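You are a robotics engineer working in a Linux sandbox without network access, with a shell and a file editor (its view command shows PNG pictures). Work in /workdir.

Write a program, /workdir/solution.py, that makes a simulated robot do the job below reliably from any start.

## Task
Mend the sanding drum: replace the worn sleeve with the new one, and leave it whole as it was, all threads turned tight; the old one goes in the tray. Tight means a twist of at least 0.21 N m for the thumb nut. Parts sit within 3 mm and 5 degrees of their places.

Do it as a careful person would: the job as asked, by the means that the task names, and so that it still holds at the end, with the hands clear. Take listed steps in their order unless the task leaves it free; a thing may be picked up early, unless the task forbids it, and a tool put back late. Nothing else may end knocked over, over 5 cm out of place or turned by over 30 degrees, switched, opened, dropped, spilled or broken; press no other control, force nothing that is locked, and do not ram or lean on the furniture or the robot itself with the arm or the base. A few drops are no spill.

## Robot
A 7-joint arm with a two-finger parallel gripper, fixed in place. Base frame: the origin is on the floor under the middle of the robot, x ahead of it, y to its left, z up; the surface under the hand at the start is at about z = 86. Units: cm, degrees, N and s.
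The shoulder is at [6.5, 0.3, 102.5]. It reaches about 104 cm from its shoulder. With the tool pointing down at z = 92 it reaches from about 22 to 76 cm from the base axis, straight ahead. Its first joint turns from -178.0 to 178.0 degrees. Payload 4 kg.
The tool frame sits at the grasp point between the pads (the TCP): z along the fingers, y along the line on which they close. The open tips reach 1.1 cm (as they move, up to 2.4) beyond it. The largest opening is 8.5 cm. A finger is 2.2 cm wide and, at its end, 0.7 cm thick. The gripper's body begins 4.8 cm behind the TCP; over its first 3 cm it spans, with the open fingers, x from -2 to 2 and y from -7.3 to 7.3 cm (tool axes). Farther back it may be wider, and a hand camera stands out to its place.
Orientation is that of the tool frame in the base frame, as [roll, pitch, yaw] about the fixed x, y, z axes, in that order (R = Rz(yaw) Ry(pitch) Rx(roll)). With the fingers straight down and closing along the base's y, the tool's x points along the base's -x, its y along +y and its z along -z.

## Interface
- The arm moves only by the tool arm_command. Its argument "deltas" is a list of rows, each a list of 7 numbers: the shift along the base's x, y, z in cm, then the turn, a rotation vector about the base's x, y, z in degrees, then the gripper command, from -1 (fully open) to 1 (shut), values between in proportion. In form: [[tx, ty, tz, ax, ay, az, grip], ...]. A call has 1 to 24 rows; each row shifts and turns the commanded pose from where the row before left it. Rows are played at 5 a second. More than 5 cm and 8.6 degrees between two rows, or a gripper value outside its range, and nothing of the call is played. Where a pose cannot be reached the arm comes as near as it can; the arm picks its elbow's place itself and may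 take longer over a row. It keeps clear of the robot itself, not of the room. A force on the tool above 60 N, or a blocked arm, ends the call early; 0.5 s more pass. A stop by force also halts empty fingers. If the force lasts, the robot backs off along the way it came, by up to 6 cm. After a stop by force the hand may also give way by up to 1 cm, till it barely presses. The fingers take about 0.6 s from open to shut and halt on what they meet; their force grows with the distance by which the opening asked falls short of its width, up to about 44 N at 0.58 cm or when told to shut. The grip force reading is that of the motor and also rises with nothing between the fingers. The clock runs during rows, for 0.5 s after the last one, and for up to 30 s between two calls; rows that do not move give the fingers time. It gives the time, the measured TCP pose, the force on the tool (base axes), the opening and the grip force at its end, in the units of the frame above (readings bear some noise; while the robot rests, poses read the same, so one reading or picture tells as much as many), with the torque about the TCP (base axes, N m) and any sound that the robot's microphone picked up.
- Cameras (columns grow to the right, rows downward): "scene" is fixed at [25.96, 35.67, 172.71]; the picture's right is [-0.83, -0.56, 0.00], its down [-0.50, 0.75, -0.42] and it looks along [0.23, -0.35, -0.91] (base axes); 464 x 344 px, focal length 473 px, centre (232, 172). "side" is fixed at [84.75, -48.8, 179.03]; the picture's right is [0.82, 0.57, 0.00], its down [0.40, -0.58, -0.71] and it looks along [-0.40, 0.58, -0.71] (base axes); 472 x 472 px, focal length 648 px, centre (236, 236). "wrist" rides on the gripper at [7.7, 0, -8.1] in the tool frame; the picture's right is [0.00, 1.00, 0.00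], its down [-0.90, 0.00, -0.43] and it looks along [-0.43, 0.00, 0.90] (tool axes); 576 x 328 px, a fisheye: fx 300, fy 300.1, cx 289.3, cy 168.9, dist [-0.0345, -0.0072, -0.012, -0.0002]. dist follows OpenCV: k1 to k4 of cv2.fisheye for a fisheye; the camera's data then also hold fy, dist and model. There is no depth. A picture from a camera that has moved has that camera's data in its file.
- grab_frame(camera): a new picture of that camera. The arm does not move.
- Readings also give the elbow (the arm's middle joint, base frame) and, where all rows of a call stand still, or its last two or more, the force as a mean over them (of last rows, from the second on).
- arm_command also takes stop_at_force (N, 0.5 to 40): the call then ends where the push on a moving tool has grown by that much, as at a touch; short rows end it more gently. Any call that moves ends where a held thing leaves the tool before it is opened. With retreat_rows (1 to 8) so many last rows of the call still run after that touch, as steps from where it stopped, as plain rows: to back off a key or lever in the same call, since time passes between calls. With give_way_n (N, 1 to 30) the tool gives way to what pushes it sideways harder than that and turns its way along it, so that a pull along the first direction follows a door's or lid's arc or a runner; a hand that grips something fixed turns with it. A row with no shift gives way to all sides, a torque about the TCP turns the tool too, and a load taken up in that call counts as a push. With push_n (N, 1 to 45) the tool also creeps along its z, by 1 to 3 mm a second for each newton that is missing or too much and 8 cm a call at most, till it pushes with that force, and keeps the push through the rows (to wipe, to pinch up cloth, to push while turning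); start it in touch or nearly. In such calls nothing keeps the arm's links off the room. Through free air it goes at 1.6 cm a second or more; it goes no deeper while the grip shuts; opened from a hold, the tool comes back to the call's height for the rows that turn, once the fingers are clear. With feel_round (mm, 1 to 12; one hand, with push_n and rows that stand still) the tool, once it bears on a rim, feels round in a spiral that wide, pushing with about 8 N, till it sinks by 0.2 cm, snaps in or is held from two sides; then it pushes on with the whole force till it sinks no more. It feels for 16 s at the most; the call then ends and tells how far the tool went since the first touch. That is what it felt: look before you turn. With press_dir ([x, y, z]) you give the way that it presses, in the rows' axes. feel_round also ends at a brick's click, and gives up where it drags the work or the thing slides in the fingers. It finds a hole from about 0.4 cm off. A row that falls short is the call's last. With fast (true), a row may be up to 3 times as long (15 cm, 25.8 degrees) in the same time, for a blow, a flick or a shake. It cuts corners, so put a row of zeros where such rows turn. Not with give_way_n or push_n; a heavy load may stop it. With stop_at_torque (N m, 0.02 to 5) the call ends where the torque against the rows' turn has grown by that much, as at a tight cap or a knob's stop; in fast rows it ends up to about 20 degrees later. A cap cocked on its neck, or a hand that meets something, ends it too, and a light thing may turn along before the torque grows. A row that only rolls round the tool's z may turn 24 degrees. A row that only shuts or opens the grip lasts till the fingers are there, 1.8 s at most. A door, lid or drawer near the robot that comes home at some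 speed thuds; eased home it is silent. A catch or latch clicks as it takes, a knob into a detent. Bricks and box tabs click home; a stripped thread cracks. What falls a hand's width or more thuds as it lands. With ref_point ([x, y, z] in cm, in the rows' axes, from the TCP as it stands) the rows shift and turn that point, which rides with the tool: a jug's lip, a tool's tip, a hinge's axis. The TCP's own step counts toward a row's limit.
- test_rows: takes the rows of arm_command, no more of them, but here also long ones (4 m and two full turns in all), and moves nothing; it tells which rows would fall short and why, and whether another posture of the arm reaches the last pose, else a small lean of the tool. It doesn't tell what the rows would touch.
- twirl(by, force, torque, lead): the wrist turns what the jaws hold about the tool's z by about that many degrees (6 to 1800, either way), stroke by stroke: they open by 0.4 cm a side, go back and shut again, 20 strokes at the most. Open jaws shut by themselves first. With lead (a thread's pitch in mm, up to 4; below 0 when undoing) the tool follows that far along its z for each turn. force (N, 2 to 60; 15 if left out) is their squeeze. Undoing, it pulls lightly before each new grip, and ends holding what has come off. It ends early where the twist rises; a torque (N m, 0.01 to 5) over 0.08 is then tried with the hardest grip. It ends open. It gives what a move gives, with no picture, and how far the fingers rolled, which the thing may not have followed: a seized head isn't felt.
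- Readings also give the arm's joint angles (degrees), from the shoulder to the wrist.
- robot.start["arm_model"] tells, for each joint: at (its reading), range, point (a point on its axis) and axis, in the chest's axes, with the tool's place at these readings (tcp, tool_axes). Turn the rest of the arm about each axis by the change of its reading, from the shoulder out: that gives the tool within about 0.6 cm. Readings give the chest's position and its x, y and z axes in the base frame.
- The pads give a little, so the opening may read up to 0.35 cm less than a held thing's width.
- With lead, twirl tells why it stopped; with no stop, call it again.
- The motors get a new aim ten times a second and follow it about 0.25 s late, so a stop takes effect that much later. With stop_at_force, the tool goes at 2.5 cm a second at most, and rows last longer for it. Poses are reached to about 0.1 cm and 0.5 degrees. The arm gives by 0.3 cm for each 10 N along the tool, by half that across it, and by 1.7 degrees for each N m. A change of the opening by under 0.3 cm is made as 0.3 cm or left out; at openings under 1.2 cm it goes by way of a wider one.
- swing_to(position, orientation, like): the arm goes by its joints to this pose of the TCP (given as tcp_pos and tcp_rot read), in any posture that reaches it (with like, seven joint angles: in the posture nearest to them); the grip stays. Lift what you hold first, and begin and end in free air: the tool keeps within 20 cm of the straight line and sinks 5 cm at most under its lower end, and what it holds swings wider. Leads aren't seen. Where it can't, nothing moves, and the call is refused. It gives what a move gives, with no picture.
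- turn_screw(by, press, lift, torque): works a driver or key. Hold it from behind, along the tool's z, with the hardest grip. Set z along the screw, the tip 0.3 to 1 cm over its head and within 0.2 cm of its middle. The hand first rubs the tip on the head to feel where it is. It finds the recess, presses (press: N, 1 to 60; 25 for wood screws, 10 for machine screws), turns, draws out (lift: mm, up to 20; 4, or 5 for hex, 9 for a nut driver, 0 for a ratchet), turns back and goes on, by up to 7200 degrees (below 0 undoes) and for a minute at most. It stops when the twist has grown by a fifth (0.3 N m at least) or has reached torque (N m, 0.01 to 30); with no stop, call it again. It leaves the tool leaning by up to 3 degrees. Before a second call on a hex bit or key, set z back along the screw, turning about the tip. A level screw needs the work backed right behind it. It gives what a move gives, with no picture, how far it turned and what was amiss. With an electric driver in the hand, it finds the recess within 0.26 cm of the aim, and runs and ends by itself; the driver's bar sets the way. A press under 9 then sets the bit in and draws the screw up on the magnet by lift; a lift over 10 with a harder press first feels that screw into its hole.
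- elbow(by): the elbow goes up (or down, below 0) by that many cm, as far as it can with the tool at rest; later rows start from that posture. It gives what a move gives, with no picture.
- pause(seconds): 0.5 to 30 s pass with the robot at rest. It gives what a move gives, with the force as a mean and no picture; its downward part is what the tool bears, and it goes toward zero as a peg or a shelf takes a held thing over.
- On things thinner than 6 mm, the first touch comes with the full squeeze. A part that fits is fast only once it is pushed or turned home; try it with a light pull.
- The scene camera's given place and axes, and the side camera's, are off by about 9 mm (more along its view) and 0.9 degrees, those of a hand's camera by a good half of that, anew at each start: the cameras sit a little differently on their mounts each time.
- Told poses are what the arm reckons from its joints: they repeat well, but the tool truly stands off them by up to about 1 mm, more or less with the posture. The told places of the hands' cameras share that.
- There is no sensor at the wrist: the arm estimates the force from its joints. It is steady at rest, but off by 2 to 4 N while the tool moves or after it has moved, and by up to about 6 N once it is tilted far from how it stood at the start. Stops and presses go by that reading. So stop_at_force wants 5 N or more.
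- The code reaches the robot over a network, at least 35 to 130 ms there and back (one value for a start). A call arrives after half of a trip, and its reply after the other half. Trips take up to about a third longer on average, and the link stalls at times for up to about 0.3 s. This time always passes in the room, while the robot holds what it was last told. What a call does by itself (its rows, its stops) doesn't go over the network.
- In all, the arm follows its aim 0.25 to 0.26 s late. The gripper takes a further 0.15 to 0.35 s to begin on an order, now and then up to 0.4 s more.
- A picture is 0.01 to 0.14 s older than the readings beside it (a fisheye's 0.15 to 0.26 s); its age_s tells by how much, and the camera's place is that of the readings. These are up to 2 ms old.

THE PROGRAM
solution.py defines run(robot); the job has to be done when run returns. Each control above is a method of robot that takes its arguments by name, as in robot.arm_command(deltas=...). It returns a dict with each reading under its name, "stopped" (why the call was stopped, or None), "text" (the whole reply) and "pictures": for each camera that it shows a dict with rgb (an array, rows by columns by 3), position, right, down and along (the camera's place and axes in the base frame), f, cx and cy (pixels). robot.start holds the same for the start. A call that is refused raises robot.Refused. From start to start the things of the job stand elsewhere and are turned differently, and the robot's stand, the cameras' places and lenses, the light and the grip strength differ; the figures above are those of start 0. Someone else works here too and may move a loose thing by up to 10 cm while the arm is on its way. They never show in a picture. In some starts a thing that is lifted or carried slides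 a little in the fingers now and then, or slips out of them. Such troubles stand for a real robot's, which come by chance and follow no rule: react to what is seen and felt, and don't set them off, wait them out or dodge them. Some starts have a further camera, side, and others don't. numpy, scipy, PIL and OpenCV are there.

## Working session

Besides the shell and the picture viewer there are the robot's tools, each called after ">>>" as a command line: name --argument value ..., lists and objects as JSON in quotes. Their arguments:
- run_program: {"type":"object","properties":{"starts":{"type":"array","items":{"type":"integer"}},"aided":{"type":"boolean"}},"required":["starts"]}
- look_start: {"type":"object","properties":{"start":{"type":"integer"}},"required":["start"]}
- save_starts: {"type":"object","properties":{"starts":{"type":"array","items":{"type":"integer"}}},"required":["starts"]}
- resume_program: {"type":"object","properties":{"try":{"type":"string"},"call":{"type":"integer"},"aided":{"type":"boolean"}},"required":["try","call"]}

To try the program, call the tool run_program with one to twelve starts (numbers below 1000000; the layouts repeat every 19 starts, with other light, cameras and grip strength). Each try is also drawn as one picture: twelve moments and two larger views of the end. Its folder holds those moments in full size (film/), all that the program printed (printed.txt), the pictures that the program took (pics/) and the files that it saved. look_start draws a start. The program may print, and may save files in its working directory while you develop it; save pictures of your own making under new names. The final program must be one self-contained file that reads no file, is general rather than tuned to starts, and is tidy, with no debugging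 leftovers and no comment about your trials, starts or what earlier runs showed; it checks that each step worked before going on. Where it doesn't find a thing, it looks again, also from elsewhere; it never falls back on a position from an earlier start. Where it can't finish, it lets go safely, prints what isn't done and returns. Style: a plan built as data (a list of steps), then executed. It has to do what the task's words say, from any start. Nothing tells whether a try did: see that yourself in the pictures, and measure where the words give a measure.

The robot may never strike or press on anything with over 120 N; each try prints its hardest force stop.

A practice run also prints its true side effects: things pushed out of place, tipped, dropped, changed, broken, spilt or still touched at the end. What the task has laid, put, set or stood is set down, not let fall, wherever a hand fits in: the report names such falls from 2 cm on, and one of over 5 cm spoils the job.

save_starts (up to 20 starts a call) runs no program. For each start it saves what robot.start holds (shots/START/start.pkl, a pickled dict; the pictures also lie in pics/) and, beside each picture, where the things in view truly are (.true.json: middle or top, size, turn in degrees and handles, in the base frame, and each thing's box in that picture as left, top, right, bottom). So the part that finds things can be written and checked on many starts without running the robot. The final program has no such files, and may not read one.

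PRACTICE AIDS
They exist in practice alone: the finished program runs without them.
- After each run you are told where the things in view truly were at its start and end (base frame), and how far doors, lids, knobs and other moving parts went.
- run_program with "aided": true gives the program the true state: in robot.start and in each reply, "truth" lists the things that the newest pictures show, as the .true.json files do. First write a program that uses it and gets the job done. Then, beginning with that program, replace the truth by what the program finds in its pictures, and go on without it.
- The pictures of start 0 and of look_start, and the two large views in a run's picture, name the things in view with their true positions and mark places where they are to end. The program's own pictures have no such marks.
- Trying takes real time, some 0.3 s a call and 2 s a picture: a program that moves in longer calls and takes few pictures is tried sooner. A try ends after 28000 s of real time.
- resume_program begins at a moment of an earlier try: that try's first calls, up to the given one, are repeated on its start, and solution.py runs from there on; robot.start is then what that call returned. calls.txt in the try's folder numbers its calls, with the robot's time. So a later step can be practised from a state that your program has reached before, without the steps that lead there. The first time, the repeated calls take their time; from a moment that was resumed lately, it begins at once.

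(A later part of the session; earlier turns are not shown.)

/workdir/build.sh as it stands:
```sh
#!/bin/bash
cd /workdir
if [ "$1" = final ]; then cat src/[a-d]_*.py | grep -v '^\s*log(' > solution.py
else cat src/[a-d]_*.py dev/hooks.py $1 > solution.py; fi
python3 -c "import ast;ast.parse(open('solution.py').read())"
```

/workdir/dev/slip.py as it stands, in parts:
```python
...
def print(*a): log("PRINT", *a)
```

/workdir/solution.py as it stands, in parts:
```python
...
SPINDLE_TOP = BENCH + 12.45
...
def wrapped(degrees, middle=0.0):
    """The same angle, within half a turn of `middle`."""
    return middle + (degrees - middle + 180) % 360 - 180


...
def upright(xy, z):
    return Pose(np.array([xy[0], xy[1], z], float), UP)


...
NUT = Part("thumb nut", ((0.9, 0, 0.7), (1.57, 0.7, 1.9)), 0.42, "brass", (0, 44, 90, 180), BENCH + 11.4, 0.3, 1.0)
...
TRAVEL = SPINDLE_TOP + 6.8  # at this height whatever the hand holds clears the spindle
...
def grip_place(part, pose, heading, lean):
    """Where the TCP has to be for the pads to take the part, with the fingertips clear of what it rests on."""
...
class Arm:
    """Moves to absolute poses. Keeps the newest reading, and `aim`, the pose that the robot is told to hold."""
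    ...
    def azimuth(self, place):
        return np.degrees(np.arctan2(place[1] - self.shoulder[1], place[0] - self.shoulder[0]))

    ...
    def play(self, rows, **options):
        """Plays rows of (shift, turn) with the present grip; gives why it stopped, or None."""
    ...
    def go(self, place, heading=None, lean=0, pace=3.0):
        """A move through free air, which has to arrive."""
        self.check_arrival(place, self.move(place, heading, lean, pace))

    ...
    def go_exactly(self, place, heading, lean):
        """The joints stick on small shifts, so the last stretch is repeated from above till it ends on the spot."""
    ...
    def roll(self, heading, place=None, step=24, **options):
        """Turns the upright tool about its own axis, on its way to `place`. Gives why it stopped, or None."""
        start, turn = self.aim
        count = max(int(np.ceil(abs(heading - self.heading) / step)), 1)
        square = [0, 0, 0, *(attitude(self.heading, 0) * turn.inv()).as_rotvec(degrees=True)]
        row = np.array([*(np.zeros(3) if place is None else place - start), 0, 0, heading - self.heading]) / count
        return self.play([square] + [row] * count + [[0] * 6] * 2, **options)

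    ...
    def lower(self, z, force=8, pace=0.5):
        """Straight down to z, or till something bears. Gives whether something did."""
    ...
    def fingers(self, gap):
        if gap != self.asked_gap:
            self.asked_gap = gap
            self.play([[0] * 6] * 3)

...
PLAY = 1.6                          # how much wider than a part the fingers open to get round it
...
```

>>> run_program --starts '[100,101,102,103,104,105,106,107,108,109,110,111]' --aided false

```text
start 100: the program ran to its end; ended at 745 s after 351 calls; force stops 0; side effects: none; picture: runs/028_start100/film.png
truly, at the start (base frame, cm): new sleeve middle [72.7, 21.1, 88.5], turned 167.0 degrees; pressure plate middle [67.4, 3.0, 95.6], turned -90.0 degrees; blue collar middle [67.4, 3.0, 96.8], turned -90.0 degrees; thumb nut middle [67.4, 3.0, 98.3], turned -90.0 degrees; worn sleeve middle [67.4, 3.0, 92.5], turned -90.0 degrees; drum scrap top [60.4, 14.9, 86.4], turned -97.0 degrees; vice screw bar middle [45.9, -20.0, 90.6], turned to 0.0 degrees (shut 0.0, open 200.0); vice jaw middle [53.4, -20.0, 93.0], slid to 0.0 (shut 0.0, open 8.0)
truly, at the end (base frame, cm): new sleeve middle [67.4, 3.0, 92.5], turned -177.0 degrees; pressure plate middle [67.4, 3.0, 95.6], turned -90.0 degrees; blue collar middle [67.4, 2.9, 96.8], turned -137.0 degrees; thumb nut middle [67.4, 3.0, 98.3], turned 117.0 degrees; worn sleeve middle [60.4, 15.0, 88.9], turned -108.0 degrees; drum scrap top [60.4, 14.9, 86.4], turned -97.0 degrees; tray middle [60.4, 14.9, 87.2], turned -97.0 degrees; vice jaw middle [53.4, -20.0, 93.0], slid to 0.0 (shut 0.0, open 8.0); open wax tin middle [85.0, -5.0, 87.1], turned -90.0 degrees; pencil middle [80.5, 18.0, 86.4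], turned -85.0 degrees; vice screw bar middle [45.9, -20.0, 90.6], turned to 0.0 degrees (shut 0.0, open 200.0); sander switch middle [99.5, 0.0, 91.5], turned to -10.0 degrees (shut -10.0, open 10.0); sanding disc middle [102.5, 14.0, 99.0], turned to 0.0 degrees (shut 0.0, open 360.0)
truly, parts that move: vice screw bar turns from 0 (shut) to 200 (open) degrees: 0 at the start, 0 to 0 on the way, 0 at the end; vice jaw slides from 0 (shut) to 80 (open) mm: 0 at the start, 0 to 0 on the way, 0 at the end; sanding disc turns from 0 (shut) to 360 (open) degrees: 0 at the start, 0 to 0 on the way, 0 at the end; sander switch turns from -10 (shut) to 10 (open) degrees: -10 at the start, -10 to -10 on the way, -10 at the end
The drum is mended.

start 101: the program ran to its end; ended at 799 s after 375 calls; force stops 0; side effects: none; picture: runs/028_start101/film.png
truly, at the start (base frame, cm): new sleeve middle [71.8, 17.2, 88.5], turned 67.0 degrees; pressure plate middle [67.4, -2.0, 95.6], turned -90.0 degrees; blue collar middle [67.4, -2.0, 96.8], turned -90.0 degrees; thumb nut middle [67.4, -2.0, 98.3], turned -90.0 degrees; worn sleeve middle [67.4, -2.0, 92.5], turned -90.0 degrees; drum scrap top [59.2, 12.5, 86.4], turned -90.0 degrees; vice screw bar middle [45.9, -25.0, 90.6], turned to 0.0 degrees (shut 0.0, open 200.0); vice jaw middle [53.4, -25.0, 93.0], slid to 0.0 (shut 0.0, open 8.0); tray middle [59.2, 12.5, 87.2], turned -90.0 degrees
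truly, at the end (base frame, cm): new sleeve middle [67.4, -2.0, 92.5], turned 50.0 degrees; pressure plate middle [67.4, -2.0, 95.6], turned -90.0 degrees; blue collar middle [67.4, -1.9, 96.8], turned -90.0 degrees; thumb nut middle [67.4, -2.0, 98.3], turned -55.0 degrees; worn sleeve middle [59.3, 12.6, 88.9], turned -75.0 degrees; drum scrap top [59.2, 12.5, 86.4], turned -90.0 degrees; tray middle [59.2, 12.5, 87.2], turned -90.0 degrees; vice jaw middle [53.4, -25.0, 93.0], slid to 0.0 (shut 0.0, open 8.0); open wax tin middle [85.0, -10.0, 87.1], turned -90.0 degrees; pencil middle [80.5, 13.0, 86.4], turned -85.0 degrees; vice screw bar middle [45.9, -25.0, 90.6], turned to 0.0 degrees (shut 0.0, open 200.0); sander switch middle [99.5, -5.0, 91.5], turned to -10.0 degrees (shut -10.0, open 10.0); sanding disc middle [102.6, 9.0, 99.0], turned to 0.0 degrees (shut 0.0, open 360.0)
truly, parts that move: vice screw bar turns from 0 (shut) to 200 (open) degrees: 0 at the start, 0 to 0 on the way, 0 at the end; vice jaw slides from 0 (shut) to 80 (open) mm: 0 at the start, 0 to 0 on the way, 0 at the end; sander switch turns from -10 (shut) to 10 (open) degrees: -10 at the start, -10 to -10 on the way, -10 at the end; sanding disc turns from 0 (shut) to 360 (open) degrees: 0 at the start, 0 to 0 on the way, 0 at the end
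start the thumb nut on its thread: the arm did not arrive (stopped in row 6: the held thing left the tool; the commanded pose is now the measured one)
The drum is mended.

start 102: the program ran to its end; ended at 789 s after 368 calls; force stops 0; side effects: none; picture: runs/028_start102/film.png
truly, at the start (base frame, cm): new sleeve middle [62.7, 20.8, 88.5], turned 180.0 degrees; pressure plate middle [57.4, 8.0, 95.6], turned -90.0 degrees; blue collar middle [57.4, 8.0, 96.8], turned -90.0 degrees; thumb nut middle [57.4, 8.0, 98.3], turned -90.0 degrees; worn sleeve middle [57.4, 8.0, 92.5], turned -90.0 degrees; drum scrap top [50.9, 22.8, 86.4], turned -75.0 degrees; tray middle [50.9, 22.8, 87.2], turned -75.0 degrees; vice jaw middle [43.4, -15.0, 93.0], slid to 0.0 (shut 0.0, open 8.0); pencil middle [70.5, 23.0, 86.4], turned -85.0 degrees; vice screw bar middle [35.9, -15.0, 90.6], turned to 0.0 degrees (shut 0.0, open 200.0)
truly, at the end (base frame, cm): new sleeve middle [57.4, 8.0, 92.5], turned -101.0 degrees; pressure plate middle [57.3, 8.0, 95.6], turned -92.0 degrees; blue collar middle [57.4, 8.0, 96.8], turned -91.0 degrees; thumb nut middle [57.4, 8.0, 98.3], turned 120.0 degrees; worn sleeve middle [51.1, 22.7, 88.9], turned -88.0 degrees; drum scrap top [50.9, 22.8, 86.4], turned -75.0 degrees; tray middle [50.9, 22.8, 87.2], turned -75.0 degrees; vice jaw middle [43.4, -15.0, 93.0], slid to 0.0 (shut 0.0, open 8.0); open wax tin middle [75.0, 0.0, 87.1], turned -90.0 degrees; pencil middle [70.5, 23.0, 86.4], turned -85.0 degrees; vice screw bar middle [35.9, -15.0, 90.6], turned to 0.0 degrees (shut 0.0, open 200.0); sander switch middle [89.5, 5.0, 91.5], turned to -10.0 degrees (shut -10.0, open 10.0); sanding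 disc middle [92.6, 19.0, 99.0], turned to 0.0 degrees (shut 0.0, open 360.0)
truly, parts that move: vice jaw slides from 0 (shut) to 80 (open) mm: 0 at the start, 0 to 0 on the way, 0 at the end; vice screw bar turns from 0 (shut) to 200 (open) degrees: 0 at the start, 0 to 0 on the way, 0 at the end; sanding disc turns from 0 (shut) to 360 (open) degrees: 0 at the start, 0 to 0 on the way, 0 at the end; sander switch turns from -10 (shut) to 10 (open) degrees: -10 at the start, -10 to -10 on the way, -10 at the end
start the thumb nut on its thread: the thumb nut has turned in the fingers
The drum is mended.

start 103: the program ran to its end; ended at 767 s after 359 calls; force stops 0; side effects: none; picture: runs/028_start103/film.png
truly, at the start (base frame, cm): new sleeve middle [72.9, 23.9, 88.5], turned 24.0 degrees; pressure plate middle [67.4, 13.0, 95.6], turned -90.0 degrees; blue collar middle [67.4, 13.0, 96.8], turned -90.0 degrees; thumb nut middle [67.4, 13.0, 98.3], turned -90.0 degrees; worn sleeve middle [67.4, 13.0, 92.5], turned -90.0 degrees; drum scrap top [61.6, 28.7, 86.4], turned -79.0 degrees
truly, at the end (base frame, cm): new sleeve middle [67.4, 13.0, 92.5], turned 15.0 degrees; pressure plate middle [67.4, 13.0, 95.6], turned -92.0 degrees; blue collar middle [67.4, 13.0, 96.8], turned -91.0 degrees; thumb nut middle [67.4, 13.0, 98.3], turned 131.0 degrees; worn sleeve middle [61.5, 28.7, 88.9], turned -75.0 degrees; drum scrap top [61.6, 28.7, 86.4], turned -79.0 degrees; tray middle [61.6, 28.7, 87.2], turned -79.0 degrees; vice jaw middle [53.4, -10.0, 93.0], slid to 0.0 (shut 0.0, open 8.0); open wax tin middle [85.0, 5.0, 87.1], turned -90.0 degrees; pencil middle [80.5, 28.0, 86.4], turned -85.0 degrees; vice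 screw bar middle [45.9, -10.0, 90.6], turned to 0.0 degrees (shut 0.0, open 200.0); sander switch middle [99.5, 10.0, 91.5], turned to -10.0 degrees (shut -10.0, open 10.0); sanding disc middle [102.6, 24.0, 99.0], turned to 0.0 degrees (shut 0.0, open 360.0)
truly, parts that move: vice jaw slides from 0 (shut) to 80 (open) mm: 0 at the start, 0 to 0 on the way, 0 at the end; vice screw bar turns from 0 (shut) to 200 (open) degrees: 0 at the start, 0 to 0 on the way, 0 at the end; sander switch turns from -10 (shut) to 10 (open) degrees: -10 at the start, -10 to -10 on the way, -10 at the end; sanding disc turns from 0 (shut) to 360 (open) degrees: 0 at the start, 0 to 0 on the way, 0 at the end
The drum is mended.

start 104: the program ran to its end; ended at 767 s after 360 calls; force stops 0; side effects: none; picture: runs/028_start104/film.png
truly, at the start (base frame, cm): new sleeve middle [58.9, 13.2, 88.5], turned 64.0 degrees; pressure plate middle [52.4, 3.0, 95.6], turned -90.0 degrees; blue collar middle [52.4, 3.0, 96.8], turned -90.0 degrees; thumb nut middle [52.4, 3.0, 98.3], turned -90.0 degrees; worn sleeve middle [52.4, 3.0, 92.5], turned -90.0 degrees; drum scrap top [47.4, 12.7, 86.4], turned -95.0 degrees; tray middle [47.4, 12.7, 87.2], turned -95.0 degrees; vice jaw middle [38.4, -20.0, 93.0], slid to 0.0 (shut 0.0, open 8.0); vice screw bar middle [30.9, -20.0, 90.6], turned to 0.0 degrees (shut 0.0, open 200.0); pencil middle [65.5, 18.0, 86.4], turned -85.0 degrees
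truly, at the end (base frame, cm): new sleeve middle [52.4, 3.0, 92.5], turned 140.0 degrees; pressure plate middle [52.4, 3.1, 95.6], turned 25.0 degrees; blue collar middle [52.4, 3.0, 96.8], turned -107.0 degrees; thumb nut middle [52.4, 3.0, 98.3], turned -121.0 degrees; worn sleeve middle [47.5, 12.5, 88.9], turned -77.0 degrees; drum scrap top [47.4, 12.7, 86.4], turned -95.0 degrees; tray middle [47.4, 12.7, 87.2], turned -95.0 degrees; vice jaw middle [38.4, -20.0, 93.0], slid to 0.0 (shut 0.0, open 8.0); open wax tin middle [70.0, -5.0, 87.1], turned -90.0 degrees; pencil middle [65.5, 18.0, 86.4], turned -85.0 degrees; vice screw bar middle [30.9, -20.0, 90.6], turned to 0.0 degrees (shut 0.0, open 200.0); sander switch middle [84.5, 0.0, 91.5], turned to -10.0 degrees (shut -10.0, open 10.0); sanding disc middle [87.6, 14.0, 99.0], turned to 0.0 degrees (shut 0.0, open 360.0)
truly, parts that move: vice jaw slides from 0 (shut) to 80 (open) mm: 0 at the start, 0 to 0 on the way, 0 at the end; vice screw bar turns from 0 (shut) to 200 (open) degrees: 0 at the start, 0 to 0 on the way, 0 at the end; sanding disc turns from 0 (shut) to 360 (open) degrees: 0 at the start, 0 to 0 on the way, 0 at the end; sander switch turns from -10 (shut) to 10 (open) degrees: -10 at the start, -10 to -10 on the way, -10 at the end
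put back the pressure plate: the pressure plate is no longer where it was
The drum is mended.

start 105: the program ran to its end; ended at 817 s after 377 calls; force stops 0; side effects: none; picture: runs/028_start105/film.png
truly, at the start (base frame, cm): new sleeve middle [59.3, 21.9, 88.5], turned -95.0 degrees; pressure plate middle [52.4, 8.0, 95.6], turned -90.0 degrees; blue collar middle [52.4, 8.0, 96.8], turned -90.0 degrees; thumb nut middle [52.4, 8.0, 98.3], turned -90.0 degrees; worn sleeve middle [52.4, 8.0, 92.5], turned -90.0 degrees; drum scrap top [46.6, 26.0, 86.4], turned -114.0 degrees; tray middle [46.6, 26.0, 87.2], turned -114.0 degrees; vice jaw middle [38.4, -15.0, 93.0], slid to 0.0 (shut 0.0, open 8.0); vice screw bar middle [30.9, -15.0, 90.6], turned to 0.0 degrees (shut 0.0, open 200.0)
truly, at the end (base frame, cm): new sleeve middle [52.4, 7.9, 92.5], turned -177.0 degrees; pressure plate middle [52.4, 8.0, 95.6], turned 15.0 degrees; blue collar middle [52.4, 8.0, 96.8], turned -149.0 degrees; thumb nut middle [52.4, 8.0, 98.3], turned -147.0 degrees; worn sleeve middle [46.6, 25.8, 88.9], turned -83.0 degrees; drum scrap top [46.6, 26.0, 86.4], turned -114.0 degrees; vice jaw middle [38.4, -15.0, 93.0], slid to 0.0 (shut 0.0, open 8.0); tray middle [46.6, 26.0, 87.2], turned -114.0 degrees; open wax tin middle [70.0, 0.0, 87.1], turned -90.0 degrees; pencil middle [65.5, 23.0, 86.4], turned -85.0 degrees; vice screw bar middle [30.9, -15.0, 90.6], turned to 0.0 degrees (shut 0.0, open 200.0); sander switch middle [84.5, 5.0, 91.5], turned to -10.0 degrees (shut -10.0, open 10.0); sanding disc middle [87.6, 19.0, 99.0], turned to 0.0 degrees (shut 0.0, open 360.0)
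truly, parts that move: vice jaw slides from 0 (shut) to 80 (open) mm: 0 at the start, 0 to 0 on the way, 0 at the end; vice screw bar turns from 0 (shut) to 200 (open) degrees: 0 at the start, 0 to 0 on the way, 0 at the end; sanding disc turns from 0 (shut) to 360 (open) degrees: 0 at the start, 0 to 0 on the way, 0 at the end; sander switch turns from -10 (shut) to 10 (open) degrees: -10 at the start, -10 to -10 on the way, -10 at the end
take off the blue collar: the arm did not arrive (stopped in row 21: the held thing left the tool; the commanded pose is now the measured one)
start the thumb nut on its thread: the thumb nut is no longer where it was
The drum is mended.

start 106: the program ran to its end; ended at 729 s after 347 calls; force stops 0; side effects: none; picture: runs/028_start106/film.png
truly, at the start (base frame, cm): new sleeve middle [67.6, 14.7, 88.5], turned 17.0 degrees; pressure plate middle [57.4, 13.0, 95.6], turned -90.0 degrees; blue collar middle [57.4, 13.0, 96.8], turned -90.0 degrees; thumb nut middle [57.4, 13.0, 98.3], turned -90.0 degrees; worn sleeve middle [57.4, 13.0, 92.5], turned -90.0 degrees; drum scrap top [56.0, 28.4, 86.4], turned -83.0 degrees; tray middle [56.0, 28.4, 87.2], turned -83.0 degrees
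truly, at the end (base frame, cm): new sleeve middle [57.4, 12.9, 92.5], turned -58.0 degrees; pressure plate middle [57.4, 12.9, 95.6], turned -113.0 degrees; blue collar middle [57.4, 13.0, 96.8], turned -99.0 degrees; thumb nut middle [57.4, 13.0, 98.3], turned -102.0 degrees; worn sleeve middle [56.0, 28.3, 88.9], turned -89.0 degrees; drum scrap top [56.0, 28.4, 86.4], turned -83.0 degrees; tray middle [56.0, 28.4, 87.2], turned -83.0 degrees; vice jaw middle [43.4, -10.0, 93.0], slid to 0.0 (shut 0.0, open 8.0); open wax tin middle [75.0, 5.0, 87.1], turned -90.0 degrees; pencil middle [70.5, 28.0, 86.4], turned -85.0 degrees; vice screw bar middle [35.9, -10.0, 90.6], turned to 0.0 degrees (shut 0.0, open 200.0); sander switch middle [89.5, 10.0, 91.5], turned to -10.0 degrees (shut -10.0, open 10.0); sanding disc middle [92.6, 24.0, 99.0], turned to 0.0 degrees (shut 0.0, open 360.0)
truly, parts that move: vice jaw slides from 0 (shut) to 80 (open) mm: 0 at the start, 0 to 0 on the way, 0 at the end; vice screw bar turns from 0 (shut) to 200 (open) degrees: 0 at the start, 0 to 0 on the way, 0 at the end; sander switch turns from -10 (shut) to 10 (open) degrees: -10 at the start, -10 to -10 on the way, -10 at the end; sanding disc turns from 0 (shut) to 360 (open) degrees: 0 at the start, 0 to 0 on the way, 0 at the end
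The drum is mended.

start 107: the program ran to its end; ended at 780 s after 376 calls; force stops 0; side effects: none; picture: runs/028_start107/film.png
truly, at the start (base frame, cm): new sleeve middle [51.0, 28.5, 88.5], turned 92.0 degrees; pressure plate middle [52.4, 3.0, 95.6], turned -90.0 degrees; blue collar middle [52.4, 3.0, 96.8], turned -90.0 degrees; thumb nut middle [52.4, 3.0, 98.3], turned -90.0 degrees; worn sleeve middle [52.4, 3.0, 92.5], turned -90.0 degrees; drum scrap top [45.1, 17.1, 86.4], turned -82.0 degrees; tray middle [45.1, 17.1, 87.2], turned -82.0 degrees
truly, at the end (base frame, cm): new sleeve middle [52.4, 3.0, 92.5], turned 30.0 degrees; pressure plate middle [52.5, 3.0, 95.6], turned -91.0 degrees; blue collar middle [52.5, 3.0, 96.8], turned 106.0 degrees; thumb nut middle [52.4, 3.0, 98.3], turned 166.0 degrees; worn sleeve middle [45.2, 17.2, 88.9], turned -93.0 degrees; drum scrap top [45.1, 17.1, 86.4], turned -82.0 degrees; tray middle [45.1, 17.1, 87.2], turned -82.0 degrees; vice jaw middle [38.4, -20.0, 93.0], slid to 0.0 (shut 0.0, open 8.0); open wax tin middle [70.0, -5.0, 87.1], turned -90.0 degrees; pencil middle [65.5, 18.0, 86.4], turned -85.0 degrees; vice screw bar middle [30.9, -20.0, 90.6], turned to 0.0 degrees (shut 0.0, open 200.0); sander switch middle [84.5, 0.0, 91.5], turned to -10.0 degrees (shut -10.0, open 10.0); sanding disc middle [87.5, 14.0, 99.0], turned to 0.0 degrees (shut 0.0, open 360.0)
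truly, parts that move: sanding disc turns from 0 (shut) to 360 (open) degrees: 0 at the start, 0 to 0 on the way, 0 at the end; vice jaw slides from 0 (shut) to 80 (open) mm: 0 at the start, 0 to 0 on the way, 0 at the end; vice screw bar turns from 0 (shut) to 200 (open) degrees: 0 at the start, 0 to 0 on the way, 0 at the end; sander switch turns from -10 (shut) to 10 (open) degrees: -10 at the start, -10 to -10 on the way, -10 at the end
put the worn sleeve in the tray: the worn sleeve has slipped out of the fingers
The drum is mended.

start 108: the program ran to its end; ended at 744 s after 364 calls; force stops 0; side effects: none; picture: runs/028_start108/film.png
truly, at the start (base frame, cm): new sleeve middle [64.9, 38.2, 88.5], turned -168.0 degrees; pressure plate middle [62.4, 13.0, 95.6], turned -90.0 degrees; blue collar middle [62.4, 13.0, 96.8], turned -90.0 degrees; thumb nut middle [62.4, 13.0, 98.3], turned -90.0 degrees; worn sleeve middle [62.4, 13.0, 92.5], turned -90.0 degrees; drum scrap top [57.7, 26.5, 86.4], turned -93.0 degrees; tray middle [57.7, 26.5, 87.2], turned -93.0 degrees; vice jaw middle [48.4, -10.0, 93.0], slid to 0.0 (shut 0.0, open 8.0); vice screw bar middle [40.9, -10.0, 90.6], turned to 0.0 degrees (shut 0.0, open 200.0)
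truly, at the end (base frame, cm): new sleeve middle [62.4, 12.9, 92.5], turned 127.0 degrees; pressure plate middle [62.5, 13.0, 95.6], turned -100.0 degrees; blue collar middle [62.5, 13.0, 96.8], turned -91.0 degrees; thumb nut middle [62.4, 13.0, 98.3], turned 128.0 degrees; worn sleeve middle [58.0, 26.5, 88.9], turned -91.0 degrees; drum scrap top [57.7, 26.5, 86.4], turned -93.0 degrees; tray middle [57.7, 26.5, 87.2], turned -93.0 degrees; vice jaw middle [48.4, -10.0, 93.0], slid to 0.0 (shut 0.0, open 8.0); open wax tin middle [80.0, 5.0, 87.1], turned -90.0 degrees; pencil middle [75.5, 28.0, 86.4], turned -85.0 degrees; vice screw bar middle [40.9, -10.0, 90.6], turned to 0.0 degrees (shut 0.0, open 200.0); sander switch middle [94.5, 10.0, 91.5], turned to -10.0 degrees (shut -10.0, open 10.0); sanding disc middle [97.6, 24.0, 99.0], turned to 0.0 degrees (shut 0.0, open 360.0)
truly, parts that move: vice jaw slides from 0 (shut) to 80 (open) mm: 0 at the start, 0 to 0 on the way, 0 at the end; vice screw bar turns from 0 (shut) to 200 (open) degrees: 0 at the start, 0 to 0 on the way, 0 at the end; sander switch turns from -10 (shut) to 10 (open) degrees: -10 at the start, -10 to -10 on the way, -10 at the end; sanding disc turns from 0 (shut) to 360 (open) degrees: 0 at the start, 0 to 0 on the way, 0 at the end
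The drum is mended.

start 109: the program ran to its end; ended at 731 s after 349 calls; force stops 0; side effects: none; picture: runs/028_start109/film.png
truly, at the start (base frame, cm): new sleeve middle [68.9, 8.5, 88.5], turned -140.0 degrees; pressure plate middle [62.4, -2.0, 95.6], turned -90.0 degrees; blue collar middle [62.4, -2.0, 96.8], turned -90.0 degrees; thumb nut middle [62.4, -2.0, 98.3], turned -90.0 degrees; worn sleeve middle [62.4, -2.0, 92.5], turned -90.0 degrees; drum scrap top [56.5, 10.0, 86.4], turned -75.0 degrees
truly, at the end (base frame, cm): new sleeve middle [62.4, -2.0, 92.5], turned -90.0 degrees; pressure plate middle [62.4, -2.0, 95.6], turned -90.0 degrees; blue collar middle [62.4, -2.0, 96.8], turned -90.0 degrees; thumb nut middle [62.4, -2.0, 98.3], turned 12.0 degrees; worn sleeve middle [56.6, 9.9, 88.9], turned -77.0 degrees; drum scrap top [56.5, 10.0, 86.4], turned -75.0 degrees; tray middle [56.5, 10.0, 87.2], turned -75.0 degrees; vice jaw middle [48.4, -25.0, 93.0], slid to 0.0 (shut 0.0, open 8.0); open wax tin middle [80.0, -10.0, 87.1], turned -90.0 degrees; pencil middle [75.5, 13.0, 86.4], turned -85.0 degrees; vice screw bar middle [40.9, -25.0, 90.6], turned to 0.0 degrees (shut 0.0, open 200.0); sander switch middle [94.5, -5.0, 91.5], turned to -10.0 degrees (shut -10.0, open 10.0); sanding disc middle [97.6, 9.0, 99.0], turned to 0.0 degrees (shut 0.0, open 360.0)
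truly, parts that move: vice jaw slides from 0 (shut) to 80 (open) mm: 0 at the start, 0 to 0 on the way, 0 at the end; vice screw bar turns from 0 (shut) to 200 (open) degrees: 0 at the start, 0 to 0 on the way, 0 at the end; sanding disc turns from 0 (shut) to 360 (open) degrees: 0 at the start, 0 to 0 on the way, 0 at the end; sander switch turns from -10 (shut) to 10 (open) degrees: -10 at the start, -10 to -10 on the way, -10 at the end
turn the thumb nut tight: the thumb nut is not screwed home
The drum is mended.

start 110: the program ran to its end; ended at 706 s after 340 calls; force stops 0; side effects: none; picture: runs/028_start110/film.png
truly, at the start (base frame, cm): new sleeve middle [56.5, 39.5, 88.5], turned 159.0 degrees; pressure plate middle [52.4, 13.0, 95.6], turned -90.0 degrees; blue collar middle [52.4, 13.0, 96.8], turned -90.0 degrees; thumb nut middle [52.4, 13.0, 98.3], turned -90.0 degrees; worn sleeve middle [52.4, 13.0, 92.5], turned -90.0 degrees; drum scrap top [45.8, 28.6, 86.4], turned -97.0 degrees; vice jaw middle [38.4, -10.0, 93.0], slid to 0.0 (shut 0.0, open 8.0); vice screw bar middle [30.9, -10.0, 90.6], turned to 0.0 degrees (shut 0.0, open 200.0); open wax tin middle [70.0, 5.0, 87.1], turned -90.0 degrees; finishing sponge middle [73.0, -18.0, 87.6]
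truly, at the end (base frame, cm): new sleeve middle [52.4, 13.0, 92.5], turned -118.0 degrees; pressure plate middle [52.4, 13.0, 95.6], turned -91.0 degrees; blue collar middle [52.4, 13.0, 96.8], turned -103.0 degrees; thumb nut middle [52.4, 13.0, 98.3], turned -2.0 degrees; worn sleeve middle [46.0, 28.4, 88.9], turned -100.0 degrees; drum scrap top [45.9, 28.6, 86.4], turned -97.0 degrees; tray middle [45.9, 28.6, 87.2], turned -97.0 degrees; vice jaw middle [38.4, -10.0, 93.0], slid to 0.0 (shut 0.0, open 8.0); open wax tin middle [70.0, 5.0, 87.1], turned -90.0 degrees; pencil middle [65.5, 28.0, 86.4], turned -85.0 degrees; vice screw bar middle [30.9, -10.0, 90.6], turned to 0.0 degrees (shut 0.0, open 200.0); sander switch middle [84.5, 10.0, 91.5], turned to -10.0 degrees (shut -10.0, open 10.0); sanding disc middle [87.6, 24.0, 99.0], turned to 0.0 degrees (shut 0.0, open 360.0)
truly, parts that move: vice jaw slides from 0 (shut) to 80 (open) mm: 0 at the start, 0 to 0 on the way, 0 at the end; vice screw bar turns from 0 (shut) to 200 (open) degrees: 0 at the start, 0 to 0 on the way, 0 at the end; sander switch turns from -10 (shut) to 10 (open) degrees: -10 at the start, -10 to -10 on the way, -10 at the end; sanding disc turns from 0 (shut) to 360 (open) degrees: 0 at the start, 0 to 0 on the way, 0 at the end
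The drum is mended.

start 111: the program ran to its end; ended at 850 s after 399 calls; force stops 0; side effects: none; picture: runs/028_start111/film.png
truly, at the start (base frame, cm): new sleeve middle [54.1, 23.0, 88.5], turned -104.0 degrees; pressure plate middle [47.4, 13.0, 95.6], turned -90.0 degrees; blue collar middle [47.4, 13.0, 96.8], turned -90.0 degrees; thumb nut middle [47.4, 13.0, 98.3], turned -90.0 degrees; worn sleeve middle [47.4, 13.0, 92.5], turned -90.0 degrees; drum scrap top [42.5, 25.6, 86.4], turned -75.0 degrees; vice jaw middle [33.4, -10.0, 93.0], slid to 0.0 (shut 0.0, open 8.0); vice screw bar middle [25.9, -10.0, 90.6], turned to 0.0 degrees (shut 0.0, open 200.0); tray middle [42.5, 25.6, 87.2], turned -75.0 degrees; open wax tin middle [65.0, 5.0, 87.1], turned -90.0 degrees
truly, at the end (base frame, cm): new sleeve middle [47.4, 13.0, 92.5], turned -35.0 degrees; pressure plate middle [47.4, 13.0, 95.6], turned -61.0 degrees; blue collar middle [47.4, 13.0, 96.8], turned -7.0 degrees; thumb nut middle [47.4, 13.0, 98.3], turned -33.0 degrees; worn sleeve middle [42.4, 25.7, 88.9], turned -72.0 degrees; drum scrap top [42.5, 25.6, 86.4], turned -75.0 degrees; tray middle [42.5, 25.6, 87.2], turned -75.0 degrees; vice jaw middle [33.4, -10.0, 93.0], slid to 0.0 (shut 0.0, open 8.0); open wax tin middle [65.0, 5.0, 87.1], turned -90.0 degrees; pencil middle [60.5, 28.0, 86.4], turned -85.0 degrees; vice screw bar middle [25.9, -10.0, 90.6], turned to 0.0 degrees (shut 0.0, open 200.0); sander switch middle [79.5, 10.0, 91.5], turned to -10.0 degrees (shut -10.0, open 10.0); sanding disc middle [82.6, 24.0, 99.0], turned to 0.0 degrees (shut 0.0, open 360.0)
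truly, parts that move: vice jaw slides from 0 (shut) to 80 (open) mm: 0 at the start, 0 to 0 on the way, 0 at the end; vice screw bar turns from 0 (shut) to 200 (open) degrees: 0 at the start, 0 to 0 on the way, 0 at the end; sander switch turns from -10 (shut) to 10 (open) degrees: -10 at the start, -10 to -10 on the way, -10 at the end; sanding disc turns from 0 (shut) to 360 (open) degrees: 0 at the start, 0 to 0 on the way, 0 at the end
put back the pressure plate: the arm did not arrive (stopped in row 6: the held thing left the tool; the commanded pose is now the measured one)
The drum is mended.
```

```bash
cd /workdir; cp solution.py old/solution_028_final.py; tail -n 62 runs/028_start109/calls.txt | cut -c1-260
```

```text
288 586.5 s grab_frame
289 588.1 s arm_command
290 590.3 s arm_command
291 591.9 s arm_command
292 594.7 s arm_command
293 596.3 s arm_command
294 602.8 s arm_command
295 604.2 s arm_command
296 608.9 s arm_command
297 610.5 s arm_command
298 615.5 s arm_command
299 617.1 s arm_command
300 621.8 s arm_command
301 623.5 s arm_command
302 627.3 s arm_command
303 629.0 s arm_command
304 630.6 s arm_command
305 632.8 s arm_command
306 632.9 s grab_frame
307 634.6 s arm_command
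308 636.9 s arm_command
309 638.5 s arm_command
310 641.2 s arm_command
311 642.8 s arm_command
312 647.5 s arm_command
313 649.1 s arm_command
314 653.8 s arm_command
315 655.4 s arm_command
316 662.7 s arm_command
317 664.3 s arm_command
318 669.0 s arm_command
319 670.6 s arm_command
320 676.2 s arm_command
321 677.8 s arm_command
322 682.5 s arm_command
323 684.1 s arm_command
324 688.8 s arm_command
325 690.4 s arm_command
326 695.1 s arm_command
327 696.8 s arm_command
328 698.9 s arm_command
329 700.4 s arm_command
330 702.0 s arm_command
331 704.2 s arm_command
332 704.3 s grab_frame
333 706.2 s arm_command
334 708.4 s arm_command
335 709.9 s arm_command
336 711.5 s arm_command
337 713.3 s arm_command
338 714.5 s arm_command
339 716.1 s arm_command
340 717.6 s arm_command
341 719.0 s arm_command
342 721.1 s arm_command
343 722.4 s arm_command
344 724.0 s arm_command
345 725.6 s arm_command
346 727.8 s arm_command
347 728.0 s grab_frame
348 730.8 s arm_command
349 731.0 s grab_frame
```

View /workdir/runs/028_start109/film.png

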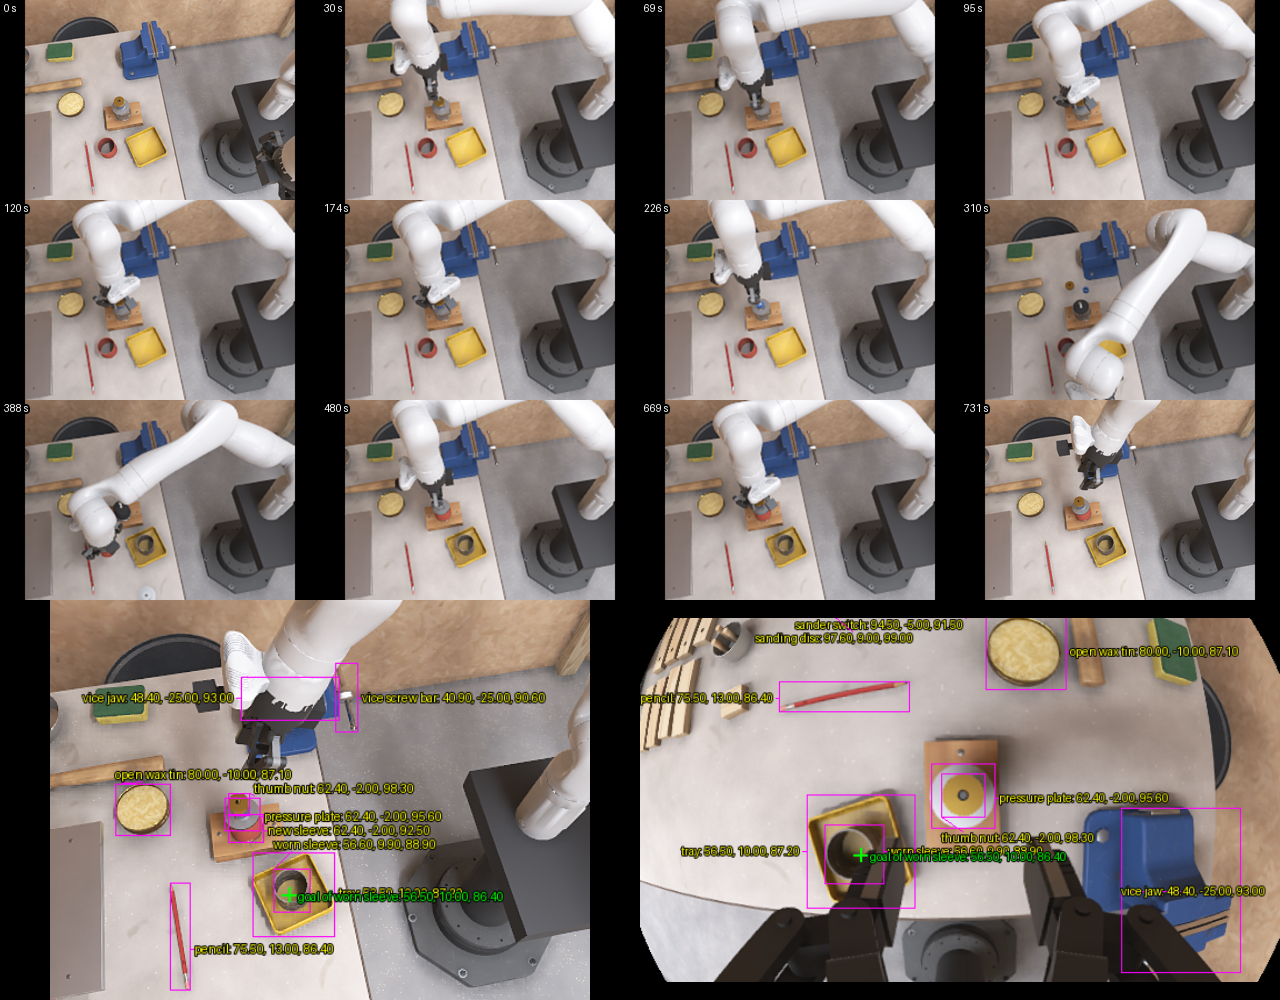

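```bash
cd /workdir; cat > dev/measure.py <<'EOF'


def run(robot):
    arm = Arm(robot)
    def nut():
        T = [t for t in robot.grab_frame(camera="wrist")["truth"] if t["name"] == "thumb nut"]
        return T[0]
    n = nut(); axis = np.array(n["centre"][:2]); y0 = n["yaw"]
    h = arm.azimuth(axis)
    arm.go(np.array([*axis, TRAVEL]), h, 0)
    arm.fingers(NUT.width + PLAY)
    arm.go_exactly(np.array([*axis, SPINDLE_TOP + 3.8]), h, 0)
    arm.lower(grip_place(NUT, upright(axis, NUT.seat), 0, 0)[2], pace=0.4)
    zero = arm.reply["ft_torque"][2]
    arm.fingers(NUT.width - NUT.squeeze)
    out = []
    for i in range(20):
        arm.play([[0, 0, 0, 0, 0, 1.0]] * 3 + [[0] * 6] * 2)
        tz = arm.reply["ft_torque"][2]
        out.append(f"{wrapped(nut()['yaw'] - y0):.0f}:{tz - zero:.2f}")
    print("nut turned : twist ", " ".join(out))
EOF
cat old/solution_028_final.py dev/measure.py > solution.py; tail -n1 runs/028_start10[09]/calls.txt
```

```text
==> runs/028_start100/calls.txt <==
351 744.8 s grab_frame

==> runs/028_start109/calls.txt <==
349 731.0 s grab_frame
```

>>> resume_program --try "028_start109" --call 349 --aided true

```text
start 109: the program ran to its end; ended at 778 s after 48 calls; force stops 0; side effects: drum nut is still touched; picture: runs/029_start109/film.png
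truly, at the start (base frame, cm): new sleeve middle [68.9, 8.5, 88.5], turned -140.0 degrees; pressure plate middle [62.4, -2.0, 95.6], turned -90.0 degrees; blue collar middle [62.4, -2.0, 96.8], turned -90.0 degrees; thumb nut middle [62.4, -2.0, 98.3], turned -90.0 degrees; worn sleeve middle [62.4, -2.0, 92.5], turned -90.0 degrees; drum scrap top [56.5, 10.0, 86.4], turned -75.0 degrees
truly, at the end (base frame, cm): new sleeve middle [62.4, -2.0, 92.5], turned -90.0 degrees; pressure plate middle [62.4, -2.0, 95.6], turned -90.0 degrees; blue collar middle [62.4, -2.0, 96.8], turned -90.0 degrees; thumb nut middle [62.4, -2.0, 98.4], turned 72.0 degrees; worn sleeve middle [56.6, 9.9, 88.9], turned -77.0 degrees; drum scrap top [56.5, 10.0, 86.4], turned -75.0 degrees; tray middle [56.5, 10.0, 87.2], turned -75.0 degrees; open wax tin middle [80.0, -10.0, 87.1], turned -90.0 degrees; pencil middle [75.5, 13.0, 86.4], turned -85.0 degrees; vice jaw middle [48.4, -25.0, 93.0], slid to 0.0 (shut 0.0, open 8.0); vice screw bar middle [40.9, -25.0, 90.6], turned to 0.0 degrees (shut 0.0, open 200.0); sanding disc middle [97.6, 9.0, 99.0], turned to 0.0 degrees (shut 0.0, open 360.0); pine offcut middle [77.0, 30.0, 87.0], turned -80.0 degrees; finishing sponge middle [83.0, -33.0, 87.6]; wooden mallet middle [91.0, -18.0, 89.0], turned 2.0 degrees; dowel pin middle [87.0, 30.6, 89.4], turned -90.0 degrees
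truly, parts that move: vice jaw slides from 0 (shut) to 80 (open) mm: 0 at the start, 0 to 0 on the way, 0 at the end; vice screw bar turns from 0 (shut) to 200 (open) degrees: 0 at the start, 0 to 0 on the way, 0 at the end; sanding disc turns from 0 (shut) to 360 (open) degrees: 0 at the start, 0 to 0 on the way, 0 at the end; sander switch turns from -10 (shut) to 10 (open) degrees: -10 at the start, -10 to -10 on the way, -10 at the end
nut turned : twist  2:-0.11 5:-0.20 8:-0.07 11:-0.12 14:-0.07 17:-0.09 20:-0.11 23:-0.07 26:-0.08 30:-0.09 33:-0.10 36:-0.02 39:0.01 41:0.01 45:0.05 47:0.06 51:0.00 54:0.14 56:0.13 60:0.15
```

```bash
cd /workdir; cat > dev/measure.py <<'EOF'


def run(robot):
    arm = Arm(robot)
    def nut():
        T = [t for t in robot.grab_frame(camera="wrist")["truth"] if t["name"] == "thumb nut"]
        return T[0]
    n = nut(); axis = np.array(n["centre"][:2]); y0 = n["yaw"]
    h = arm.azimuth(axis)
    arm.go(np.array([*axis, TRAVEL]), h, 0)
    arm.fingers(NUT.width + PLAY)
    arm.go_exactly(np.array([*axis, SPINDLE_TOP + 3.8]), h, 0)
    arm.lower(grip_place(NUT, upright(axis, NUT.seat), 0, 0)[2], pace=0.4)
    def sweep(sense, count, step, look):
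        out = []
        for i in range(count):
            arm.play([[0, 0, 0, 0, 0, sense * step / 2]] * 2 + [[0] * 6] * 2)
            out.append((f"{wrapped(nut()['yaw'] - y0):.0f}:" if look else "") + f"{arm.reply['ft_torque'][2]:.2f}")
        return " ".join(out)
    print("free tighten", sweep(-1, 8, 1.5, False))
    print("free undo", sweep(1, 8, 1.5, False))
    print("free undo", sweep(1, 16, 3, False))
    arm.roll(h)
    arm.fingers(NUT.width - NUT.squeeze)
    print("grip", arm.reply["ft_torque"][2], arm.grip_force)
    print("held tighten", sweep(-1, 8, 1.5, True))
    print("held undo", sweep(1, 8, 1.5, True))
    print("held undo", sweep(1, 16, 3, True))
    arm.fingers(NUT.width + PLAY)
EOF
cat old/solution_028_final.py dev/measure.py > solution.py; grep -n "stop_at_torque" runs/024_start*/log.txt | grep -i "torque.*torque" | cut -c1-330 | sed 's/runs.024_start//; s/log.txt//' | head -8
```

```text
1011/:403:  #315 arm_c {'stop_at_torque': 0.315} t 683.6 [52.43, -1.82, 99.84] [179.9, -0.1, 97.8] F [-1.9, 2.2, 1.0] Tz -0.19 gap 3.04 28.2 j3/7 -73.0 65.6 el 134.09 stopped in row 3: the torque grew by the amount asked; the commanded pose is now the measured one
1011/:417:  #328 arm_c {'stop_at_torque': 0.315} t 706.5 [52.4, -2.08, 100.08] [-179.9, -0.1, 27.4] F [-0.9, -0.1, 0.2] Tz 0.05 gap 3.08 29.6 j3/7 -61.5 2.6 el 136.8 stopped in row 3: the torque grew by the amount asked; the commanded pose is now the measured one
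1011/:422:  #333 arm_c {'stop_at_torque': 0.315} t 714.0 [52.42, -2.07, 100.07] [-180.0, 0.0, 27.4] F [-1.5, -2.9, 0.3] Tz -0.11 gap 3.08 31.1 j3/7 -61.1 2.6 el 136.91 stopped in row 3: the torque grew by the amount asked; the commanded pose is now the measured one
1026/:486:  #372 arm_c {'stop_at_torque': 0.315} t 762.3 [52.37, 7.85, 100.07] [-179.9, 0.4, -109.8] F [-0.6, -1.6, 0.2] Tz -0.07 gap 3.04 39.9 j3/7 88.7 -76.8 el 130.6 stopped in row 13: the torque grew by the amount asked; the commanded pose is now the measured one
1026/:499:  #384 arm_c {'stop_at_torque': 0.315} t 783.3 [52.4, 8.01, 100.12] [179.9, 0.4, 37.8] F [0.6, -2.0, 0.5] Tz -0.37 gap 3.04 31.8 j3/7 35.2 41.8 el 140.01 stopped in row 4: the torque grew by the amount asked; the commanded pose is now the measured one
1026/:504:  #389 arm_c {'stop_at_torque': 0.315} t 790.7 [52.49, 8.07, 100.06] [179.9, 0.1, 37.9] F [0.1, -2.0, 1.0] Tz -0.3 gap 3.0 39.0 j3/7 34.6 41.8 el 140.0 stopped in row 4: the torque grew by the amount asked; the commanded pose is now the measured one
1027/:423:  #327 arm_c {'stop_at_torque': 0.315} t 688.9 [52.34, 13.04, 99.87] [179.7, -0.1, 115.3] F [1.0, -0.8, -1.8] Tz -0.06 gap 3.03 27.1 j3/7 -74.0 64.7 el 132.92 stopped in row 3: the torque grew by the amount asked; the commanded pose is now the measured one
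1027/:434:  #337 arm_c {'stop_at_torque': 0.315} t 707.8 [52.42, 12.93, 100.07] [180.0, 0.0, 26.1] F [-0.4, 1.1, -0.2] Tz -0.24 gap 3.0 26.0 j3/7 -54.2 -13.4 el 137.0 stopped in row 10: the torque grew by the amount asked; the commanded pose is now the measured one
```

>>> resume_program --try "028_start109" --call 349 --aided true

```text
start 109: the program ran to its end; ended at 842 s after 105 calls; force stops 0; side effects: none; picture: runs/030_start109/film.png
truly, at the start (base frame, cm): new sleeve middle [68.9, 8.5, 88.5], turned -140.0 degrees; pressure plate middle [62.4, -2.0, 95.6], turned -90.0 degrees; blue collar middle [62.4, -2.0, 96.8], turned -90.0 degrees; thumb nut middle [62.4, -2.0, 98.3], turned -90.0 degrees; worn sleeve middle [62.4, -2.0, 92.5], turned -90.0 degrees; drum scrap top [56.5, 10.0, 86.4], turned -75.0 degrees
truly, at the end (base frame, cm): new sleeve middle [62.4, -2.0, 92.5], turned -90.0 degrees; pressure plate middle [62.4, -2.0, 95.6], turned -90.0 degrees; blue collar middle [62.4, -2.0, 96.8], turned -90.0 degrees; thumb nut middle [62.4, -2.0, 98.4], turned 59.0 degrees; worn sleeve middle [56.6, 9.9, 88.9], turned -77.0 degrees; drum scrap top [56.5, 10.0, 86.4], turned -75.0 degrees; tray middle [56.5, 10.0, 87.2], turned -75.0 degrees; open wax tin middle [80.0, -10.0, 87.1], turned -90.0 degrees; pencil middle [75.5, 13.0, 86.4], turned -85.0 degrees; vice jaw middle [48.4, -25.0, 93.0], slid to 0.0 (shut 0.0, open 8.0); vice screw bar middle [40.9, -25.0, 90.6], turned to 0.0 degrees (shut 0.0, open 200.0); sanding disc middle [97.6, 9.0, 99.0], turned to 0.0 degrees (shut 0.0, open 360.0); pine offcut middle [77.0, 30.0, 87.0], turned -80.0 degrees; finishing sponge middle [83.0, -33.0, 87.6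]; wooden mallet middle [91.0, -18.0, 89.0], turned 2.0 degrees; dowel pin middle [87.0, 30.6, 89.4], turned -90.0 degrees
truly, parts that move: vice jaw slides from 0 (shut) to 80 (open) mm: 0 at the start, 0 to 0 on the way, 0 at the end; vice screw bar turns from 0 (shut) to 200 (open) degrees: 0 at the start, 0 to 0 on the way, 0 at the end; sander switch turns from -10 (shut) to 10 (open) degrees: -10 at the start, -10 to -10 on the way, -10 at the end; sanding disc turns from 0 (shut) to 360 (open) degrees: 0 at the start, 0 to 0 on the way, 0 at the end
free tighten 0.01 0.04 0.09 0.05 0.12 0.18 0.11 0.05
free undo 0.09 0.00 -0.06 -0.07 -0.18 -0.13 -0.04 -0.05
free undo 0.02 0.00 -0.02 0.08 0.03 0.12 0.00 -0.06 -0.07 0.07 0.08 0.06 -0.04 -0.03 -0.03 0.04
grip -0.06 24.8
held tighten 0:0.35 -1:0.39 -1:0.41 -2:0.51 -3:0.30 -3:0.37 -3:0.26 -4:0.28
held undo -4:-0.11 -4:-0.18 -4:-0.07 -3:-0.29 -3:-0.34 -3:-0.29 -2:-0.23 -1:-0.48
held undo 2:-0.40 4:-0.16 7:-0.15 11:-0.20 14:-0.21 17:-0.13 20:-0.06 23:-0.08 26:-0.05 29:-0.04 32:-0.02 35:-0.03 38:-0.07 41:0.04 44:0.06 47:0.10
```

```bash
cd /workdir; cat > dev/measure.py <<'EOF'


def run(robot):
    arm = Arm(robot)
    def nut():
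        T = [t for t in robot.grab_frame(camera="wrist")["truth"] if t["name"] == "thumb nut"]
        return T[0]
    n = nut(); axis = np.array(n["centre"][:2]); y0 = n["yaw"]
    h = arm.azimuth(axis)
    arm.go(np.array([*axis, TRAVEL]), h, 0)
    arm.fingers(NUT.width + PLAY)
    arm.go_exactly(np.array([*axis, SPINDLE_TOP + 3.8]), h, 0)
    place = grip_place(NUT, upright(axis, NUT.seat), 0, 0)
    arm.lower(place[2], pace=0.4)
    for held, levels in (False, (0.04, 0.07, 0.1, 0.13, 0.16, 0.2, 0.25, 0.3)), (True, (0.15, 0.2, 0.25, 0.3, 0.35, 0.4, 0.45, 0.5, 0.55, 0.6)):
        out = []
        for level in levels:
            arm.fingers(NUT.width + 1.1)
            arm.roll(h + 30, place)
            if held: arm.fingers(NUT.width - NUT.squeeze)
            s = arm.roll(h - 30, step=3, stop_at_torque=level)
            out.append(f"{level}:{'stop' if s else 'NO'}@{h + 30 - arm.heading:.0f}" + (f"(nut {wrapped(nut()['yaw'] - y0):.0f}, {arm.grip_force:.0f}N)" if held else ""))
        print("held" if held else "empty", *out)
    arm.fingers(NUT.width + PLAY)
EOF
cat old/solution_028_final.py dev/measure.py > solution.py
```

```text
(no output)
```

>>> resume_program --try "028_start109" --call 349 --aided true

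```text
start 109: the program ran to its end; ended at 870 s after 73 calls; force stops 0; side effects: none; picture: runs/031_start109/film.png
truly, at the start (base frame, cm): new sleeve middle [68.9, 8.5, 88.5], turned -140.0 degrees; pressure plate middle [62.4, -2.0, 95.6], turned -90.0 degrees; blue collar middle [62.4, -2.0, 96.8], turned -90.0 degrees; thumb nut middle [62.4, -2.0, 98.3], turned -90.0 degrees; worn sleeve middle [62.4, -2.0, 92.5], turned -90.0 degrees; drum scrap top [56.5, 10.0, 86.4], turned -75.0 degrees
truly, at the end (base frame, cm): new sleeve middle [62.4, -2.0, 92.5], turned -90.0 degrees; pressure plate middle [62.4, -2.0, 95.6], turned -90.0 degrees; blue collar middle [62.4, -2.0, 96.8], turned -90.0 degrees; thumb nut middle [62.4, -2.0, 98.3], turned 8.0 degrees; worn sleeve middle [56.6, 9.9, 88.9], turned -77.0 degrees; drum scrap top [56.5, 10.0, 86.4], turned -75.0 degrees; tray middle [56.5, 10.0, 87.2], turned -75.0 degrees; open wax tin middle [80.0, -10.0, 87.1], turned -90.0 degrees; pencil middle [75.5, 13.0, 86.4], turned -85.0 degrees; vice jaw middle [48.4, -25.0, 93.0], slid to 0.0 (shut 0.0, open 8.0); vice screw bar middle [40.9, -25.0, 90.6], turned to 0.0 degrees (shut 0.0, open 200.0); sanding disc middle [97.6, 9.0, 99.0], turned to 0.0 degrees (shut 0.0, open 360.0); pine offcut middle [77.0, 30.0, 87.0], turned -80.0 degrees; finishing sponge middle [83.0, -33.0, 87.6]; wooden mallet middle [91.0, -18.0, 89.0], turned 2.0 degrees; dowel pin middle [87.0, 30.6, 89.4], turned -90.0 degrees
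truly, parts that move: vice jaw slides from 0 (shut) to 80 (open) mm: 0 at the start, 0 to 0 on the way, 0 at the end; vice screw bar turns from 0 (shut) to 200 (open) degrees: 0 at the start, 0 to 0 on the way, 0 at the end; sander switch turns from -10 (shut) to 10 (open) degrees: -10 at the start, -10 to -10 on the way, -10 at the end; sanding disc turns from 0 (shut) to 360 (open) degrees: 0 at the start, 0 to 0 on the way, 0 at the end
empty 0.04:stop@3 0.07:stop@15 0.1:NO@60 0.13:NO@60 0.16:NO@60 0.2:stop@11 0.25:NO@60 0.3:NO@60
held 0.15:stop@1(nut 0, 25N) 0.2:stop@2(nut 0, 25N) 0.25:stop@0(nut 0, 25N) 0.3:stop@1(nut 0, 25N) 0.35:stop@1(nut 0, 25N) 0.4:NO@60(nut -2, 25N) 0.45:stop@3(nut -2, 25N) 0.5:stop@34(nut -2, 24N) 0.55:stop@35(nut -3, 24N) 0.6:NO@60(nut -4, 26N)
```

```bash
cd /workdir; ./build.sh final; cmp solution.py old/solution_028_final.py && echo same
```

```text
same
```

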